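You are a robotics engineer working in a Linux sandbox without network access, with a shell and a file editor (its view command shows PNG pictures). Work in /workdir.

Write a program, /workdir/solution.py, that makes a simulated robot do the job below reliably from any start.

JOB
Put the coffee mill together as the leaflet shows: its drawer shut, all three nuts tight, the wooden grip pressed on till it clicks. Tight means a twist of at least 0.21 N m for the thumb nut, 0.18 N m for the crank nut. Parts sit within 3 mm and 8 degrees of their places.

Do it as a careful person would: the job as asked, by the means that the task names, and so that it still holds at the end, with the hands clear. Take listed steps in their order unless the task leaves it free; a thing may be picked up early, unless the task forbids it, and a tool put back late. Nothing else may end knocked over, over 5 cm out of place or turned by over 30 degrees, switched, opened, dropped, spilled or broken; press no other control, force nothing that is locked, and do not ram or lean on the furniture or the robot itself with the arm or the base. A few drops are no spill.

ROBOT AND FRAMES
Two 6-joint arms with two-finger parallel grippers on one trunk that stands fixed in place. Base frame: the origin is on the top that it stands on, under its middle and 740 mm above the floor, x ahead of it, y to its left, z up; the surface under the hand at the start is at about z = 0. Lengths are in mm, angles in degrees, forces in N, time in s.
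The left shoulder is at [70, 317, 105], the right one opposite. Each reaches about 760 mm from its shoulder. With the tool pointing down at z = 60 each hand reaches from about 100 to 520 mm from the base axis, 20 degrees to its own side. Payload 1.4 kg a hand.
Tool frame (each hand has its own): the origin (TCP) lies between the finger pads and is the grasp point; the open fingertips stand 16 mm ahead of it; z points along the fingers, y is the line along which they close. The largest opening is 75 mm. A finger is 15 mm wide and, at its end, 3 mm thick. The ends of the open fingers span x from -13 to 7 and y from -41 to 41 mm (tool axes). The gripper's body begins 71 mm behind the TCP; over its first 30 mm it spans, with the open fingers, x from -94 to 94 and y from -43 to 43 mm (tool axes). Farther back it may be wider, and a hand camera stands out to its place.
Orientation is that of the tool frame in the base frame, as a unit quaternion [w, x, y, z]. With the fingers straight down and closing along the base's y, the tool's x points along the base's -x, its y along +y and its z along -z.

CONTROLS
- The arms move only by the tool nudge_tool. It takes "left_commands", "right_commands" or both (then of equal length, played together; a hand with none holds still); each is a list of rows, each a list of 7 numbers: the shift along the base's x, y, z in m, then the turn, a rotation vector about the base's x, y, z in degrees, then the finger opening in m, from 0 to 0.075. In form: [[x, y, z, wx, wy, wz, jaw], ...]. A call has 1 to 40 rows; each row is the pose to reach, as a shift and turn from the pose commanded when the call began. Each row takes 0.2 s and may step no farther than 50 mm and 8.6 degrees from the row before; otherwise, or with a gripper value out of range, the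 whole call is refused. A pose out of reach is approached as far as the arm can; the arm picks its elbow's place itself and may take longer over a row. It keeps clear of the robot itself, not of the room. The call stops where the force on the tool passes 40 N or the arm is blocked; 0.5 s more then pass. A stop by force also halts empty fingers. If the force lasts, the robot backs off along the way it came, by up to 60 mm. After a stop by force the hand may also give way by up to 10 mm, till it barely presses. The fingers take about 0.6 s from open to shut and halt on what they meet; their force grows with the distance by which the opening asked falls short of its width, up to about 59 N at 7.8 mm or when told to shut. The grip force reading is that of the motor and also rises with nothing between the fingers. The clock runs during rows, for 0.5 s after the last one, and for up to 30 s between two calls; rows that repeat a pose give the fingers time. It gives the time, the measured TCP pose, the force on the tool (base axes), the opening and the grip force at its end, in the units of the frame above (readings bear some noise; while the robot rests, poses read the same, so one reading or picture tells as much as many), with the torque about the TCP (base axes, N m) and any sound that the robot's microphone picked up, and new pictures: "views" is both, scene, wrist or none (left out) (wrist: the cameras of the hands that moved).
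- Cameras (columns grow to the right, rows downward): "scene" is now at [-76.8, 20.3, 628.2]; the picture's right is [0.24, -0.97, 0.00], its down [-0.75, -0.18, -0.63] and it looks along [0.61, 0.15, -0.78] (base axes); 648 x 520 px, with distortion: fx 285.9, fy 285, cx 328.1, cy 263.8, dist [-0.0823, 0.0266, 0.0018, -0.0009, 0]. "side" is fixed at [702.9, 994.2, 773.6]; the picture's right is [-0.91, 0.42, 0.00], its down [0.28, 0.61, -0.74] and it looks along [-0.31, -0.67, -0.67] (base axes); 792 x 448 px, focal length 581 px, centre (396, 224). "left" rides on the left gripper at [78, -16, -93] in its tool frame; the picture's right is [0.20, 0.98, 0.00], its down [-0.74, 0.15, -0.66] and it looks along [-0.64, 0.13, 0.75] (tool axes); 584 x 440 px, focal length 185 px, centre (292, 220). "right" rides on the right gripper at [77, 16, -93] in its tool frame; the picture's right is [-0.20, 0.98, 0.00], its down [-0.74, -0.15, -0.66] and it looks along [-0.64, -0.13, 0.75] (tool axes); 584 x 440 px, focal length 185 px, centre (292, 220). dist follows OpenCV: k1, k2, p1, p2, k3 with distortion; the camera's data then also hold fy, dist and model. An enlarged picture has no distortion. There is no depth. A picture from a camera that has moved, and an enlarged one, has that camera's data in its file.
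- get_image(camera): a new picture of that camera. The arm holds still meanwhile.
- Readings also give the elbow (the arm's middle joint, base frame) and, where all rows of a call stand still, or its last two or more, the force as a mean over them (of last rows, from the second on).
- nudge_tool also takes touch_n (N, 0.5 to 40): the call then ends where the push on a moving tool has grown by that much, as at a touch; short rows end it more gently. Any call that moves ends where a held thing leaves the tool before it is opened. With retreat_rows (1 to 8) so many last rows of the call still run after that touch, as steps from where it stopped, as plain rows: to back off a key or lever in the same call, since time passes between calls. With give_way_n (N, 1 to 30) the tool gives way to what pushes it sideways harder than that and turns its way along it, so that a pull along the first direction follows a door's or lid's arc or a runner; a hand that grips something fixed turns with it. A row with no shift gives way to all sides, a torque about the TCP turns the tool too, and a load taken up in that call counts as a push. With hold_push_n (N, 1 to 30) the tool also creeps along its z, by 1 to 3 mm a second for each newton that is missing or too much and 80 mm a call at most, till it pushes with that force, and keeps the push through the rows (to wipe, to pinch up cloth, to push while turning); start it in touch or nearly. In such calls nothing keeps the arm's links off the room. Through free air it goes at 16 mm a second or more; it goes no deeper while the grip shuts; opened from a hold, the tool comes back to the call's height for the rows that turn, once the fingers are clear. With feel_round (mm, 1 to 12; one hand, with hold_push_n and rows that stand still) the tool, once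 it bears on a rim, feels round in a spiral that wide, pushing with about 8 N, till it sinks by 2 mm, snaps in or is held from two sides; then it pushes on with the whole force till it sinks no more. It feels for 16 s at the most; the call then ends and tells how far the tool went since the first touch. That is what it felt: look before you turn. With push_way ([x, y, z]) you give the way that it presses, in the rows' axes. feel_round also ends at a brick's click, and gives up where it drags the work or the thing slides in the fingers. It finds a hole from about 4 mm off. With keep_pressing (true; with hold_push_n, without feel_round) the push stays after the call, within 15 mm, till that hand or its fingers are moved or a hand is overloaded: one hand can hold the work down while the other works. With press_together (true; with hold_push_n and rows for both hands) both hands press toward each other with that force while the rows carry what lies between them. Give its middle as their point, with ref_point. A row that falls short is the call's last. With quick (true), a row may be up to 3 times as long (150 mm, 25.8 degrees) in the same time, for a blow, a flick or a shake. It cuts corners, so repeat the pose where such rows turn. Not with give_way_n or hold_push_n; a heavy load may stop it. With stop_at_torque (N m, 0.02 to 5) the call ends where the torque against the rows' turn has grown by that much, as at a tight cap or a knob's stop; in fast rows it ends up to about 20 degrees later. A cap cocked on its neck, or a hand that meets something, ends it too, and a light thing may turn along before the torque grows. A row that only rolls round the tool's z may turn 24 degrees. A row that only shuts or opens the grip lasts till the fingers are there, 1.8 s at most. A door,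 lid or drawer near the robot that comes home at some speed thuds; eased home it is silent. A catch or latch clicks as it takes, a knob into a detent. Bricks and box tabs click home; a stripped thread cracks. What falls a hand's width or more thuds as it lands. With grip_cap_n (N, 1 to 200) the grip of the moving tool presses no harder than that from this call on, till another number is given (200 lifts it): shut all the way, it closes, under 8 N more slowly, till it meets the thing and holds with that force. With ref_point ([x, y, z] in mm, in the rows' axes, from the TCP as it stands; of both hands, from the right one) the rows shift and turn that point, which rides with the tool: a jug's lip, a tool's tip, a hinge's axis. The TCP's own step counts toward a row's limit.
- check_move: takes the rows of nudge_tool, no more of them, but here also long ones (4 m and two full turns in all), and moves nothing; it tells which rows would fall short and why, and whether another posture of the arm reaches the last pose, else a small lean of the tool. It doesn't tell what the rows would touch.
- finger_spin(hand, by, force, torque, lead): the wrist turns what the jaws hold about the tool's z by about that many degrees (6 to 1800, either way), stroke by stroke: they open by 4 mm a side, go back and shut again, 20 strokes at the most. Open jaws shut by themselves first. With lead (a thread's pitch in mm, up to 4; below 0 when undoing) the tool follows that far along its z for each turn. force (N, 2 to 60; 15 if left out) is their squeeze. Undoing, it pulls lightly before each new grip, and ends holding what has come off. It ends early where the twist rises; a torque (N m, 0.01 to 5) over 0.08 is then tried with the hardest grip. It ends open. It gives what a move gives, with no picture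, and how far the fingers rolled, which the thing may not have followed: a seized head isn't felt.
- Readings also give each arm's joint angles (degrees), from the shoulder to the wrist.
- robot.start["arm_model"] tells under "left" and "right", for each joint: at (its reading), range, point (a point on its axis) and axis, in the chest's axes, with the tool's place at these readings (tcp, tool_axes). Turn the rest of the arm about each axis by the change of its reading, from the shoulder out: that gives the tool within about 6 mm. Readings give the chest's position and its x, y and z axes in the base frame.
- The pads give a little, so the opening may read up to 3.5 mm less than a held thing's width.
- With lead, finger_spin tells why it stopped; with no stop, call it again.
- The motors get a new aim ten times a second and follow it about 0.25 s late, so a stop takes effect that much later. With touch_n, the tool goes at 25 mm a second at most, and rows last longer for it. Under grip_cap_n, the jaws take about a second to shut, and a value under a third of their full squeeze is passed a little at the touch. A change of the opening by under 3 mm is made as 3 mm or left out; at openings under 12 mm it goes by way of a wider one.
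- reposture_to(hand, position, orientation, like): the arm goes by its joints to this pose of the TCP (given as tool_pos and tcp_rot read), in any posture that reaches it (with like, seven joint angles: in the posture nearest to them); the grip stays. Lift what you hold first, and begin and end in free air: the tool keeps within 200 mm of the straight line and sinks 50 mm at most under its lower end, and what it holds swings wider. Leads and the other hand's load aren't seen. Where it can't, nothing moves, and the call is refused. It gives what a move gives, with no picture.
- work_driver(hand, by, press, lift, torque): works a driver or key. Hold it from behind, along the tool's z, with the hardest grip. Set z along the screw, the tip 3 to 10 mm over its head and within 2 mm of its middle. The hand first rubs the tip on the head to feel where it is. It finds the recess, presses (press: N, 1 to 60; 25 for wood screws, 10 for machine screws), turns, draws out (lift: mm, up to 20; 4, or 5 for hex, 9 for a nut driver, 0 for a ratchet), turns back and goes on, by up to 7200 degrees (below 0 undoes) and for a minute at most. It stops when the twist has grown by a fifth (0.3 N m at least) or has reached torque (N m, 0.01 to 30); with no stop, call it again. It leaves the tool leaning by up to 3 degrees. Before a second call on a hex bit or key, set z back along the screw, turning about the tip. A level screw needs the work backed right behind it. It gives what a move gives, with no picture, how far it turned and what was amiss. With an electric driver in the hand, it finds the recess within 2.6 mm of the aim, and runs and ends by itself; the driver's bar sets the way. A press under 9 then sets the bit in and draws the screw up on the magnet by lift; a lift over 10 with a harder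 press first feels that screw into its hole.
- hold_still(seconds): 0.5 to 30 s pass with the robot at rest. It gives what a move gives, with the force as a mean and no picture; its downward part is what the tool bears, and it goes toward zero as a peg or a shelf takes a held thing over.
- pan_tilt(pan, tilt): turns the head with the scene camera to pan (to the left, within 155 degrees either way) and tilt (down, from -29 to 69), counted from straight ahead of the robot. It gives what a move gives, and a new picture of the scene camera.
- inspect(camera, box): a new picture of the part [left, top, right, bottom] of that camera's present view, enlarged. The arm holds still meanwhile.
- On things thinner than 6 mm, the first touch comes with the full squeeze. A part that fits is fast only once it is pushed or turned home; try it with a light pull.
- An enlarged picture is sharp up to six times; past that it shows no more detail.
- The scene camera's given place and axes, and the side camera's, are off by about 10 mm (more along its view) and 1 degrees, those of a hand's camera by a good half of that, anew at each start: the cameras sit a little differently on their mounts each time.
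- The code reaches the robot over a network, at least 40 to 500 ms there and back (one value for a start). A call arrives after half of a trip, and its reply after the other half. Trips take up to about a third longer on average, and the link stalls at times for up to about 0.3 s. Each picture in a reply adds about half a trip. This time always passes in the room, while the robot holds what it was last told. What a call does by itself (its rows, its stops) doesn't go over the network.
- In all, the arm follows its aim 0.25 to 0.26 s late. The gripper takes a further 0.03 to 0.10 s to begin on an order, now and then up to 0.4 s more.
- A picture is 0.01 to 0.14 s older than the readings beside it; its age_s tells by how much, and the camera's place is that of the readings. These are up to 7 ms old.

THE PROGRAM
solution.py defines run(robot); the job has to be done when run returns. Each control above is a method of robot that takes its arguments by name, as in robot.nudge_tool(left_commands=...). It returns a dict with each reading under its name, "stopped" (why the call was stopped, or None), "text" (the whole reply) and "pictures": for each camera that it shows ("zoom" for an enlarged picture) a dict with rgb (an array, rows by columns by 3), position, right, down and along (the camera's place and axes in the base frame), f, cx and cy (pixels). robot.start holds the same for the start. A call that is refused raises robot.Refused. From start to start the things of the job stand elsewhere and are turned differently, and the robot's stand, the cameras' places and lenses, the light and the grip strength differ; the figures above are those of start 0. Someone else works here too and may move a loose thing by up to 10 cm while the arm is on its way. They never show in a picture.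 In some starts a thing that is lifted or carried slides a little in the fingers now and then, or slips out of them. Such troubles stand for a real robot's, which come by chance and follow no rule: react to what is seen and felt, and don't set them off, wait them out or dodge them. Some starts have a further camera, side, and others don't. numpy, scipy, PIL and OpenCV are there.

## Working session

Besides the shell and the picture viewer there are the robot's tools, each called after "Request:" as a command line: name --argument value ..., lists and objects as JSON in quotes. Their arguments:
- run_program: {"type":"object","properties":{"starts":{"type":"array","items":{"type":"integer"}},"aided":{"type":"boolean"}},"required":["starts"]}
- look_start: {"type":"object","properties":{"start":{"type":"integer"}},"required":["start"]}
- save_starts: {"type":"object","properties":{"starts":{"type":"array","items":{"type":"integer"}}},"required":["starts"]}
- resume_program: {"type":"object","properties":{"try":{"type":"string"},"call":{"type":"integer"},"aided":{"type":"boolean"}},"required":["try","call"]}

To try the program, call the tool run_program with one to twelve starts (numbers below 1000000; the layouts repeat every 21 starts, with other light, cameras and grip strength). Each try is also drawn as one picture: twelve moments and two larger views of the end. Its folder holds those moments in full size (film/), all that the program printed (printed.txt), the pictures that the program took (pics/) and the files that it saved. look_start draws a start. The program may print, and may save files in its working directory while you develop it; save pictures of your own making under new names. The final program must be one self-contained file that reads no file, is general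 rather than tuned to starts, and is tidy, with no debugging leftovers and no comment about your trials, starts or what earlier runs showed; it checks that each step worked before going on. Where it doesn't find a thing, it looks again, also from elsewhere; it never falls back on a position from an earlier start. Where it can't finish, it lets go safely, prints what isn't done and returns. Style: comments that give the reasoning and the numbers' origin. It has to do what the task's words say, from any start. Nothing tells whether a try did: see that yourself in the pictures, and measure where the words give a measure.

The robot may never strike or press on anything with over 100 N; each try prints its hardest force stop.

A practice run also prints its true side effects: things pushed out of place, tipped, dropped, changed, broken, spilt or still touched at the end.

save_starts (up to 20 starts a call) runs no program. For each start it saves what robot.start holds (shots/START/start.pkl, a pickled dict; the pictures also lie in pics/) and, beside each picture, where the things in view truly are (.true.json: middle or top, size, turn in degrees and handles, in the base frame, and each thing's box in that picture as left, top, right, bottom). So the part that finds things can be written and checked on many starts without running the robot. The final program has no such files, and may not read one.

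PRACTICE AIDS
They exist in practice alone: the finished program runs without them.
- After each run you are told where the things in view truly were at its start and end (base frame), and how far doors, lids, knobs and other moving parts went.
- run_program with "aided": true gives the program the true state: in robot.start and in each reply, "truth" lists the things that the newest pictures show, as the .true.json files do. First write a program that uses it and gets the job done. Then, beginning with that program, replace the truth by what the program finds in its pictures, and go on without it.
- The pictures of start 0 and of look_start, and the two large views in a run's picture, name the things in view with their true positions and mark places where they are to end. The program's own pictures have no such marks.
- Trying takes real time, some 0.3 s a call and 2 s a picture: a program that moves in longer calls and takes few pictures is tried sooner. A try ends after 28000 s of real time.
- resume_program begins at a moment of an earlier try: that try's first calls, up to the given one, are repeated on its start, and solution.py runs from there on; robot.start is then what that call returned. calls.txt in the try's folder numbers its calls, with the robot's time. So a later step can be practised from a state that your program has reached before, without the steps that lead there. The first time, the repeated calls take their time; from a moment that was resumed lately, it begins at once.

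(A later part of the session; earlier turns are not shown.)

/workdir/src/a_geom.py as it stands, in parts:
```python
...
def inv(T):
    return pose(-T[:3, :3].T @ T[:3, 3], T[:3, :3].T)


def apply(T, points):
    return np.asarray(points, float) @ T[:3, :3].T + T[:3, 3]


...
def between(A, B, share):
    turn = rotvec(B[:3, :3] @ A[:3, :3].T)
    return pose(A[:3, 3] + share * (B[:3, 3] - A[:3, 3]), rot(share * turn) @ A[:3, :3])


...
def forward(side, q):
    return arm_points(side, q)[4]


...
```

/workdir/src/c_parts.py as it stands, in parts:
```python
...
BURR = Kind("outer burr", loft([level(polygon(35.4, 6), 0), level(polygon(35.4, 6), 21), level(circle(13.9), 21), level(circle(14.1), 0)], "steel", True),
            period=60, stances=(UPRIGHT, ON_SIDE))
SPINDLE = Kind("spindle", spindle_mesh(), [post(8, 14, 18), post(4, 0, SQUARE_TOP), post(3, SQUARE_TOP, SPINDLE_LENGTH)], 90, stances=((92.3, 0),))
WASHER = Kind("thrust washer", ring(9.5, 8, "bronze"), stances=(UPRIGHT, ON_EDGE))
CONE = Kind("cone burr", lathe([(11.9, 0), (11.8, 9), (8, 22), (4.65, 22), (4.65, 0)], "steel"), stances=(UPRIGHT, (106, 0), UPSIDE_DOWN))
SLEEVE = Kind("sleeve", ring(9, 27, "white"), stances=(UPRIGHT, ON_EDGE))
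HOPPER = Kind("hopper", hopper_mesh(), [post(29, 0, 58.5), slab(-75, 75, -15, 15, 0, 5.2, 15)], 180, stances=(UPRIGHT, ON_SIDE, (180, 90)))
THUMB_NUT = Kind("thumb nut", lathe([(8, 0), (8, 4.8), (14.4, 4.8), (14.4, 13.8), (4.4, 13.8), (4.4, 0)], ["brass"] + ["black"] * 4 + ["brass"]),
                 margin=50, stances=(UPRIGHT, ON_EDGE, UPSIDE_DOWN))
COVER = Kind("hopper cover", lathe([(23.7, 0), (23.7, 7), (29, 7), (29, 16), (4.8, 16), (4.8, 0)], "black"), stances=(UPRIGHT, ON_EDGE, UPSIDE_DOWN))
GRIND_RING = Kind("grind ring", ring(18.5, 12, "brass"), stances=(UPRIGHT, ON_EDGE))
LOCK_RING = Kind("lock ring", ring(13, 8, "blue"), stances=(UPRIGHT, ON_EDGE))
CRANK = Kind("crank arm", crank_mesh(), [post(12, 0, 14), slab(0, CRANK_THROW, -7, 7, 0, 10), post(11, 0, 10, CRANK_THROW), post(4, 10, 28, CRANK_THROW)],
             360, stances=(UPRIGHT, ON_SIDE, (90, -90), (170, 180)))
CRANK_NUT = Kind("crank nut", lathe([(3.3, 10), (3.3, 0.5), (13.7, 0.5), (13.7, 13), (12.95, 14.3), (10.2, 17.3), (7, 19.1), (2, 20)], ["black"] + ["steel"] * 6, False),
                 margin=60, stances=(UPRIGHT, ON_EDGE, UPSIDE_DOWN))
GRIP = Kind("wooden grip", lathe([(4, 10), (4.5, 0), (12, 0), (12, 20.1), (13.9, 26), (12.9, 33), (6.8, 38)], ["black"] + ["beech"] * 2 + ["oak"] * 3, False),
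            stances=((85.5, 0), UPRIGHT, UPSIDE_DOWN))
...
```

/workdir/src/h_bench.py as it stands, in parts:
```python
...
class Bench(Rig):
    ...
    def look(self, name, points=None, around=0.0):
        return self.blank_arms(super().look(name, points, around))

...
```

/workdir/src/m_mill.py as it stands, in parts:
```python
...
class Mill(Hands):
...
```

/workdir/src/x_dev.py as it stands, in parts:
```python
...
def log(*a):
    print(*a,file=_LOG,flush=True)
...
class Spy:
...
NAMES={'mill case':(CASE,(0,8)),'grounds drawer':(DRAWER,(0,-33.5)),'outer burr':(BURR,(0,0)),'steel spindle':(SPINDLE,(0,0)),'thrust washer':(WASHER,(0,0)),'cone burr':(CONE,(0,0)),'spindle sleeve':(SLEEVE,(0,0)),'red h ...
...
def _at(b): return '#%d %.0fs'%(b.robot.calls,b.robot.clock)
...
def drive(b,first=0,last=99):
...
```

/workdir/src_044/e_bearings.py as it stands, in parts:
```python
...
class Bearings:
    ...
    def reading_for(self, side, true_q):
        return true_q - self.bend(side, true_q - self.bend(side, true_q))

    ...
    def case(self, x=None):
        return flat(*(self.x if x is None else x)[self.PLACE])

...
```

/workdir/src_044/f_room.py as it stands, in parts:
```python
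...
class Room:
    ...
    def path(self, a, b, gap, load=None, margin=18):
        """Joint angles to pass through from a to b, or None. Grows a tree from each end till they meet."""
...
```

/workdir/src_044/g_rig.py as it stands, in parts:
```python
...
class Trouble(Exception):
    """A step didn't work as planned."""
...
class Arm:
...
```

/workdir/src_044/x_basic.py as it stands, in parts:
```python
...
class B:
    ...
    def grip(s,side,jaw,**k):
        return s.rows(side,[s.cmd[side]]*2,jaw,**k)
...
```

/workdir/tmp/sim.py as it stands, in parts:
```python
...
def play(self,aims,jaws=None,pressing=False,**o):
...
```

```bash
cd /workdir && ls runs | tail -30; grep -H "slipped" runs/*/log.txt | head -30; grep -H "!!" runs/04[2]*/log.txt | grep -v "torque\|twist" | cut -c1-260 | head -40
```

```text
041_start101
041_start105
041_start91
041_start93
042_start106
042_start108
042_start110
042_start111
042_start113
042_start115
042_start116
042_start117
042_start118
042_start120
042_start121
042_start124
043_start126
043_start128
043_start130
043_start133
043_start135
043_start138
043_start140
043_start145
044_start126
044_start133
044_start134
044_start135
044_start138
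044_start139
runs/042_start106/log.txt:   !! #880 1599s nudge_tool None ["right joints allow a turn about the tool's z of: [200.0, -20.0]", 'heard: snap']
runs/042_start108/log.txt:   !! #206 284s nudge_tool None ["left hand out of reach, approached as far as the arm can: row 4 (row 4: the arm would meet the robot's body; short by 7.0 mm and 0.0 degrees)", "left joints allow a turn about the tool's z of: [10.0, 
runs/042_start108/log.txt:   !! #423 643s nudge_tool stopped in row 20 (left hand): the held thing left the tool; the commanded pose is now the measured one ["left joints allow a turn about the tool's z of: [120.0, -120.0]", 'heard: thud, thud', 'stopped in ro
runs/042_start110/log.txt:   !! #771 1337s nudge_tool None ["right hand out of reach, approached as far as the arm can: row 5 (row 5: the arm would meet the robot's body; short by 8.0 mm and 0.0 degrees)", "right joints allow a turn about the tool's z of: [0.0
runs/042_start110/log.txt:   !! #782 1352s nudge_tool None ["left hand out of reach, approached as far as the arm can: row 4 (row 4: the arm would meet the robot's body; short by 9.0 mm and 0.0 degrees)", "left joints allow a turn about the tool's z of: [0.0, 
runs/042_start110/log.txt:   !! #842 1442s nudge_tool None ["right joints allow a turn about the tool's z of: [200.0, -20.0]", 'heard: snap']
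runs/042_start111/log.txt:   !! #90 118s nudge_tool stopped in row 6 (left hand): the held thing left the tool; the commanded pose is now the measured one ["left joints allow a turn about the tool's z of: [50.0, -190.0]", 'stopped in row 6 (left hand): the hel
runs/042_start111/log.txt:   !! #346 470s nudge_tool None ['left hand out of reach, approached as far as the arm can: row 8 (row 8: the arm would meet the other arm; short by 10.0 mm and 4.0 degrees)', "left joints allow a turn about the tool's z of: [30.0, -1
runs/042_start111/log.txt:   !! #351 473s nudge_tool None ['left hand out of reach, approached as far as the arm can: row 1 (row 1: the arm would meet the other arm; short by 3.0 mm and 1.0 degrees)', "left joints allow a turn about the tool's z of: [0.0, -130
runs/042_start111/log.txt:   !! #352 476s nudge_tool stopped in row 9 (right hand): the held thing left the tool; the commanded pose is now the measured one ["right joints allow a turn about the tool's z of: [150.0, -90.0]", 'stopped in row 9 (right hand): the
runs/042_start111/log.txt:   !! #450 548s nudge_tool None ["right hand out of reach, approached as far as the arm can: row 40 (row 40: the arm would meet the robot's body; short by 4.0 mm and 1.0 degrees)", "right joints allow a turn about the tool's z of: [0.
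runs/042_start111/log.txt:   !! #451 549s nudge_tool None ["right hand out of reach, approached as far as the arm can: row 1 (row 1: the arm would meet the robot's body; short by 13.0 mm and 5.0 degrees)", "right joints allow a turn about the tool's z of: [0.0
runs/042_start111/log.txt:   !! #453 563s nudge_tool None ["left hand out of reach, approached as far as the arm can: row 15 (row 15: the arm would meet the robot's body; short by 27.0 mm and 0.0 degrees)", "left joints allow a turn about the tool's z of: [0.0
runs/042_start111/log.txt:   !! #485 588s nudge_tool None ["left hand out of reach, approached as far as the arm can: row 1 (row 1: the arm would meet the robot's body; short by 6.0 mm and 1.0 degrees)", "left joints allow a turn about the tool's z of: [0.0, -
runs/042_start111/log.txt:   !! #593 690s nudge_tool None ["right hand out of reach, approached as far as the arm can: row 22 (row 22: the arm would meet the robot's body; short by 27.0 mm and 5.0 degrees)", "right joints allow a turn about the tool's z of: [4
runs/042_start111/log.txt:   !! #699 780s nudge_tool None ["right hand out of reach, approached as far as the arm can: row 40 (row 40: the arm would meet the robot's body; short by 4.0 mm and 1.0 degrees)", "right joints allow a turn about the tool's z of: [0.
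runs/042_start111/log.txt:   !! #700 781s nudge_tool None ["right hand out of reach, approached as far as the arm can: row 1 (row 1: the arm would meet the robot's body; short by 13.0 mm and 5.0 degrees)", "right joints allow a turn about the tool's z of: [0.0
runs/042_start111/log.txt:   !! #702 794s nudge_tool None ["left hand out of reach, approached as far as the arm can: row 15 (row 15: the arm would meet the robot's body; short by 25.0 mm and 0.0 degrees)", "left joints allow a turn about the tool's z of: [0.0
runs/042_start111/log.txt:   !! #736 820s nudge_tool None ["left hand out of reach, approached as far as the arm can: row 1 (row 1: the arm would meet the robot's body; short by 7.0 mm and 1.0 degrees)", "left joints allow a turn about the tool's z of: [0.0, -
runs/042_start111/log.txt:   !! #836 912s nudge_tool None ["right hand out of reach, approached as far as the arm can: row 22 (row 22: the arm would meet the robot's body; short by 26.0 mm and 4.0 degrees)", "right joints allow a turn about the tool's z of: [4
runs/042_start111/log.txt:   !! #950 1005s nudge_tool None ['right hand out of reach, approached as far as the arm can: row 17 (row 17: joint 4 at its end (1 is at the shoulder); short by 6.0 mm and 7.0 degrees)', "right joints allow a turn about the tool's z 
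runs/042_start111/log.txt:   !! #951 1012s nudge_tool None ["left hand out of reach, approached as far as the arm can: row 26 (row 26: the arm would meet the robot's body; short by 26.0 mm and 7.0 degrees)", "left joints allow a turn about the tool's z of: [0.
runs/042_start111/log.txt:   !! #952 1013s nudge_tool None ["left hand out of reach, approached as far as the arm can: row 1 (row 1: the arm would meet the robot's body; short by 5.0 mm and 2.0 degrees)", "left joints allow a turn about the tool's z of: [0.0, 
runs/042_start111/log.txt:   !! #1032 1085s nudge_tool None ["left hand out of reach, approached as far as the arm can: row 1 (row 1: the arm would meet the robot's body; short by 9.0 mm and 2.0 degrees)", "left joints allow a turn about the tool's z of: [0.0,
runs/042_start111/log.txt:   !! #1089 1135s nudge_tool None ["right hand out of reach, approached as far as the arm can: row 22 (row 22: the arm would meet the robot's body; short by 27.0 mm and 5.0 degrees)", "right joints allow a turn about the tool's z of: 
runs/042_start111/log.txt:   !! #1199 1221s nudge_tool None ["right hand out of reach, approached as far as the arm can: row 40 (row 40: the arm would meet the robot's body; short by 4.0 mm and 1.0 degrees)", "right joints allow a turn about the tool's z of: [
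runs/042_start111/log.txt:   !! #1200 1222s nudge_tool None ["right hand out of reach, approached as far as the arm can: row 1 (row 1: the arm would meet the robot's body; short by 13.0 mm and 5.0 degrees)", "right joints allow a turn about the tool's z of: [0
runs/042_start111/log.txt:   !! #1202 1235s nudge_tool None ["left hand out of reach, approached as far as the arm can: row 15 (row 15: the arm would meet the robot's body; short by 25.0 mm and 0.0 degrees)", "left joints allow a turn about the tool's z of: [0
runs/042_start111/log.txt:   !! #1239 1260s nudge_tool None ["left hand out of reach, approached as far as the arm can: row 1 (row 1: the arm would meet the robot's body; short by 8.0 mm and 1.0 degrees)", "left joints allow a turn about the tool's z of: [0.0,
runs/042_start111/log.txt:   !! #1337 1346s nudge_tool None ["right hand out of reach, approached as far as the arm can: row 22 (row 22: the arm would meet the robot's body; short by 26.0 mm and 4.0 degrees)", "right joints allow a turn about the tool's z of: 
runs/042_start111/log.txt:   !! #1451 1433s nudge_tool None ['right hand out of reach, approached as far as the arm can: row 18 (row 18: joint 4 at its end (1 is at the shoulder); short by 11.0 mm and 7.0 degrees)', "right joints allow a turn about the tool's 
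runs/042_start111/log.txt:   !! #1452 1439s nudge_tool None ["left hand out of reach, approached as far as the arm can: row 26 (row 26: the arm would meet the robot's body; short by 29.0 mm and 8.0 degrees)", "left joints allow a turn about the tool's z of: [0
runs/042_start111/log.txt:   !! #1453 1440s nudge_tool None ["left hand out of reach, approached as far as the arm can: row 1 (row 1: the arm would meet the robot's body; short by 4.0 mm and 2.0 degrees)", "left joints allow a turn about the tool's z of: [0.0,
runs/042_start111/log.txt:   !! #1537 1507s nudge_tool None ["left hand out of reach, approached as far as the arm can: row 1 (row 1: the arm would meet the robot's body; short by 8.0 mm and 1.0 degrees)", "left joints allow a turn about the tool's z of: [0.0,
runs/042_start111/log.txt:   !! #1591 1553s nudge_tool None ["right hand out of reach, approached as far as the arm can: row 22 (row 22: the arm would meet the robot's body; short by 27.0 mm and 5.0 degrees)", "right joints allow a turn about the tool's z of: 
runs/042_start111/log.txt:   !! #1701 1640s nudge_tool None ["right hand out of reach, approached as far as the arm can: row 40 (row 40: the arm would meet the robot's body; short by 6.0 mm and 2.0 degrees)", "right joints allow a turn about the tool's z of: [
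runs/042_start111/log.txt:   !! #1702 1640s nudge_tool None ["right hand out of reach, approached as far as the arm can: row 1 (row 1: the arm would meet the robot's body; short by 12.0 mm and 5.0 degrees)", "right joints allow a turn about the tool's z of: [0
runs/042_start111/log.txt:   !! #1704 1653s nudge_tool None ["left hand out of reach, approached as far as the arm can: row 15 (row 15: the arm would meet the robot's body; short by 27.0 mm and 0.0 degrees)", "left joints allow a turn about the tool's z of: [0
runs/042_start111/log.txt:   !! #1717 1668s nudge_tool None ["right hand out of reach, approached as far as the arm can: row 2 (row 2: the arm would meet the robot's body; short by 5.0 mm and 4.0 degrees)", "right joints allow a turn about the tool's z of: [0.
runs/042_start111/log.txt:   !! #1844 1773s nudge_tool None ["right hand out of reach, approached as far as the arm can: row 22 (row 22: the arm would meet the robot's body; short by 27.0 mm and 5.0 degrees)", "right joints allow a turn about the tool's z of: 
```

```bash
cd /workdir && for f in $(grep -l "held thing left" runs/*/replies.txt); do d=$(dirname $f); grep "held thing left" $f | while read l; do n=$(echo "$l" | cut -d' ' -f1); pos=$(echo "$l" | grep -o "('\(left\|right\)', \[[^]]*\]" ); row=$(echo "$l" | grep -o "stopped in row [0-9]*" | head -1); what=$(grep -B40 "!! $n " $d/log.txt | grep "> take_thing\|> put_down\|> feel_in\|> slide\|> screw\|> reach\|> swing" | tail -1 | cut -c1-70); tr=$(grep -A3 "!! $n " $d/log.txt | grep TROUBLE | head -1 | grep -o "\[.*" | cut -c1-80); echo "$d $n $(echo "$l" | grep -o 'nudge_tool \[[^]]*\]') $row $pos | $what | $tr"; done; done
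```

```text
runs/032_start28 #142 nudge_tool [3] stopped in row 3 ('left', [363.1, 133.8, 99.7] |   > slide_case #134 236s cpu 25 way(left lean 30 w60 score 15 extra  b | ['place_case', 'w', 'slide_case', 'play']
runs/032_start28 #156 nudge_tool [3] stopped in row 3 ('left', [364.4, 134.2, 99.8] |   > slide_case #148 259s cpu 27 way(left lean 30 w60 score 15 extra  b | ['place_case', 'w', 'slide_case', 'play']
runs/032_start28 #169 nudge_tool [3] stopped in row 3 ('left', [363.0, 136.4, 99.8] |   > slide_case #162 282s cpu 30 way(left lean 30 w60 score 15 extra  b | ['place_case', 'w', 'slide_case', 'play']
runs/032_start28 #211 nudge_tool [3] stopped in row 3 ('left', [361.5, 144.4, 99.4] |   > slide_case #202 359s cpu 37 way(left lean 30 w60 score 15 extra  b | ['place_case', 'w', 'slide_case', 'play']
runs/032_start28 #465 nudge_tool [15, True] stopped in row 15 ('left', [402.2, 249.4, 112.3] |   > screw #420 743s cpu 53 thumb nut way(left lean 41 w29 score 28 ext | ['fasten_thumb_nut', 'fasten', 'w', 'screw', 'play']
runs/032_start28 #474 nudge_tool [11, True] stopped in row 11 ('left', [402.1, 250.4, 110.3] |   > screw #473 908s cpu 54 thumb nut way(left lean 41 w29 score 28 ext | ['fasten_thumb_nut', 'fasten', 'w', 'screw', 'play']
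runs/032_start28 #484 nudge_tool [11, True] stopped in row 11 ('left', [401.9, 249.3, 113.0] |   > screw #483 926s cpu 55 thumb nut way(left lean 41 w29 score 28 ext | ['fasten_thumb_nut', 'fasten', 'w', 'screw', 'play']
runs/032_start28 #493 nudge_tool [11, True] stopped in row 11 ('left', [402.2, 247.8, 112.1] |   > screw #492 942s cpu 55 thumb nut way(left lean 41 w29 score 28 ext | ['fasten_thumb_nut', 'fasten', 'w', 'screw', 'play']
runs/032_start28 #502 nudge_tool [11, True] stopped in row 11 ('left', [401.9, 247.3, 110.9] |   > screw #501 959s cpu 55 thumb nut way(left lean 41 w29 score 28 ext | ['fasten_thumb_nut', 'fasten', 'w', 'screw', 'play']
runs/032_start28 #511 nudge_tool [11, True] stopped in row 11 ('left', [401.8, 247.7, 110.5] |   > screw #510 975s cpu 56 thumb nut way(left lean 41 w29 score 28 ext | ['fasten_thumb_nut', 'fasten', 'w', 'screw', 'play']
runs/038_start68 #495 nudge_tool [6] stopped in row 6 ('right', [345.6, 39.3, 52.9] |   > take_thing #487 904s cpu 54 grind ring way(right lean 35 w37 score | ['fit', 'put_on', 'fetch', 'w', 'take_thing', 'line', 'glide', 'play']
runs/038_start68 #669 nudge_tool [9, 0.33] stopped in row 6 ('right', [440.4, -115.5, 215.6] |  | ['fasten_crank_nut', 'fasten', 'w', 'screw', 'play']
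runs/038_start76 #483 nudge_tool [6] stopped in row 6 ('left', [331.1, -38.1, 49.0] |   > take_thing #478 822s cpu 47 grind ring way(left lean 35 w37 score  | ['fit', 'put_on', 'fetch', 'w', 'take_thing', 'line', 'glide', 'play']
runs/038_start76 #583 nudge_tool [6] stopped in row 6 ('left', [299.4, 137.1, 47.8] |   > take_thing #578 978s cpu 62 crank nut way(left lean 41 w27 score 1 | ['fasten_crank_nut', 'fasten', 'put_on', 'fetch', 'w', 'take_thing', 'line', 'gl
runs/038_start76 #600 nudge_tool [6] stopped in row 6 ('left', [292.1, 137.7, 48.0] |   > take_thing #593 995s cpu 65 crank nut way(left lean 41 w27 score 1 | ['fasten_crank_nut', 'fasten', 'put_on', 'fetch', 'w', 'take_thing', 'line', 'gl
runs/039_start86 #200 nudge_tool [3] stopped in row 3 ('right', [400.7, 35.8, 108.9] |   > slide_case #188 303s cpu 36 way(right lean 30 w41 score 18 extra   | ['place_case', 'w', 'slide_case', 'play']
runs/042_start108 #423 nudge_tool [26] stopped in row 20 ('left', [362.0, -39.9, 164.9] |   > put_down #422 638s cpu 48 way(left lean 15 w29 score 20 extra  blk | ['fasten_thumb_nut', 'fasten', 'put_on', 'fetch', 'shift', 'w', 'put_down', 'tra
runs/042_start111 #90 nudge_tool [6] stopped in row 6 ('left', [455.5, 297.0, 81.1] |   > take_thing #84 108s cpu 23 drawer way(left lean 30 w10 score 11 ex | ['insert_drawer', 'fetch', 'w', 'take_thing', 'line', 'glide', 'play']
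runs/042_start111 #352 nudge_tool [21] stopped in row 9 ('right', [317.5, 69.9, 144.9] |   > take_thing #335 451s cpu 47 cone burr way(right lean 41 w24 score  | ['fit', 'put_on', 'travel', 'follow', 'glide', 'play']
runs/042_start113 #157 nudge_tool [6] stopped in row 6 ('left', [483.2, 362.6, 56.9] |   > take_thing #150 222s cpu 35 outer burr way(left lean 15 w35 score  | ['fit', 'put_on', 'fetch', 'w', 'take_thing', 'line', 'glide', 'play']
runs/042_start113 #242 nudge_tool [18] stopped in row 12 ('left', [197.1, 62.4, 186.8] |   > take_thing #235 331s cpu 43 cone burr way(left lean 35 w24 score 1 | ['fit', 'put_on', 'travel', 'follow', 'glide', 'play']
runs/042_start116 #72 nudge_tool [35] stopped in row 27 ('left', [427.9, 422.6, 198.0] |   > take_thing #65 101s cpu 19 drawer way(left lean 35 w55 score 15 ex | ['insert_drawer', 'travel', 'follow', 'glide', 'play']
runs/042_start116 #632 nudge_tool [24] stopped in row 24 ('right', [299.5, -32.5, 53.6] |   > put_down #631 1204s cpu 65 way(right lean 35 w14 score 16 extra  b | ['fit_crank', 'fit', 'put_on', 'fetch', 'shift', 'w', 'put_down', 'travel', 'fol
runs/042_start120 #80 nudge_tool [28] stopped in row 7 ('right', [364.5, 86.9, 203.2] |   > take_thing #73 128s cpu 18 drawer way(right lean 30 w10 score 12 e | ['insert_drawer', 'travel', 'follow', 'glide', 'play']
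runs/042_start120 #352 nudge_tool [36] stopped in row 8 ('right', [537.8, -520.0, 297.9] |   > take_thing #344 596s cpu 50 hopper way(right lean 45 w57 score 8 e | ['fit', 'put_on', 'travel', 'follow', 'glide', 'play']
runs/042_start120 #367 nudge_tool [31] stopped in row 6 ('right', [650.7, -436.1, 209.9] |   > take_thing #359 622s cpu 52 hopper way(right lean 45 w57 score 18  | ['fit', 'put_on', 'travel', 'follow', 'glide', 'play']
runs/044_start135 #87 nudge_tool [6] stopped in row 6 ('right', [174.7, 118.9, 56.5] |   > take_thing #81 109s cpu 13 crank nut way(right lean 15 w27 score 2 | 
runs/044_start135 #130 nudge_tool [13] stopped in row 6 ('left', [481.5, 282.5, 126.1] |   > take_thing #121 188s cpu 15 hopper cover way(left lean 15 w58 scor | 
runs/044_start138 #236 nudge_tool [17] stopped in row 7 ('left', [186.4, 524.6, 140.7] |   > take_thing #228 419s cpu 21 drawer way(left lean 15 w10 score 7 ex | 
```

```bash
cd /workdir && cat > tmp/x3.py <<'EOF'

# practice only: let go of some parts in mid-carry, to exercise the recovery
_follow=Arm.follow
class GiveUp(BaseException): pass
def _follow2(self,path,pace=1.0,jaw=None,rest=0):
    b=self.rig
    if time.time()-_T0>2000: raise GiveUp()
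    if not(self.held and self.held.kind in b.to_drop): return _follow(self,path,pace,jaw,rest)
    kind=self.held.kind; b.to_drop.remove(kind)
    dense=[a+(c-a)*s for a,c in itertools.pairwise(path) for s in np.linspace(0,1,math.ceil(np.abs(c-a).max()/4)+2)[1:]]
    k=int(b.dice.integers(1,max(len(dense)-1,2)))
    _follow(self,[path[0]]+dense[:k],pace,jaw,0); p=self.held.middle
    nxt=forward(self.side,b.bearings.reading_for(self.side,dense[min(k,len(dense)-1)])); nxt=between(self.aim,nxt,0.6)
    self.play([between(self.aim,nxt,s) for s in (.33,.66,1)],min(75,self.grasp.width+12)); self.grip(0)
    b.robot.hold_still(seconds=3); b.look('scene')
    C=inv(b.bearings.case())
    log('  DROP',kind.name,_at(b),p,'in case frame',apply(C,p),[(x['centre'],x['yaw'],x['tilt']) for x in b.robot.truth or [] if x['name'] in NAMES and NAMES[x['name']][0] is kind])
    raise Trouble('dropped for practice')
Arm.follow=_follow2
def run(robot):
    b=Mill(Spy(robot)); b.dice=np.random.default_rng(int(abs(robot.start['left_tool_pos'][0]*1000+robot.start['right_force'][0]*77777)))
    kinds=[BURR,SPINDLE,WASHER,CONE,SLEEVE,HOPPER,THUMB_NUT,THUMB_NUT,COVER,GRIND_RING,LOCK_RING,CRANK,CRANK_NUT,GRIP]
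    b.to_drop=[kinds[k] for k in b.dice.choice(len(kinds),5,replace=False)]; log('TO DROP',[k.name for k in b.to_drop])
    try: drive(b)
    except GiveUp: log('GAVE UP',_at(b)); print('gave up')
EOF
./mk tmp/x3.py
```

```text
(no output)
```

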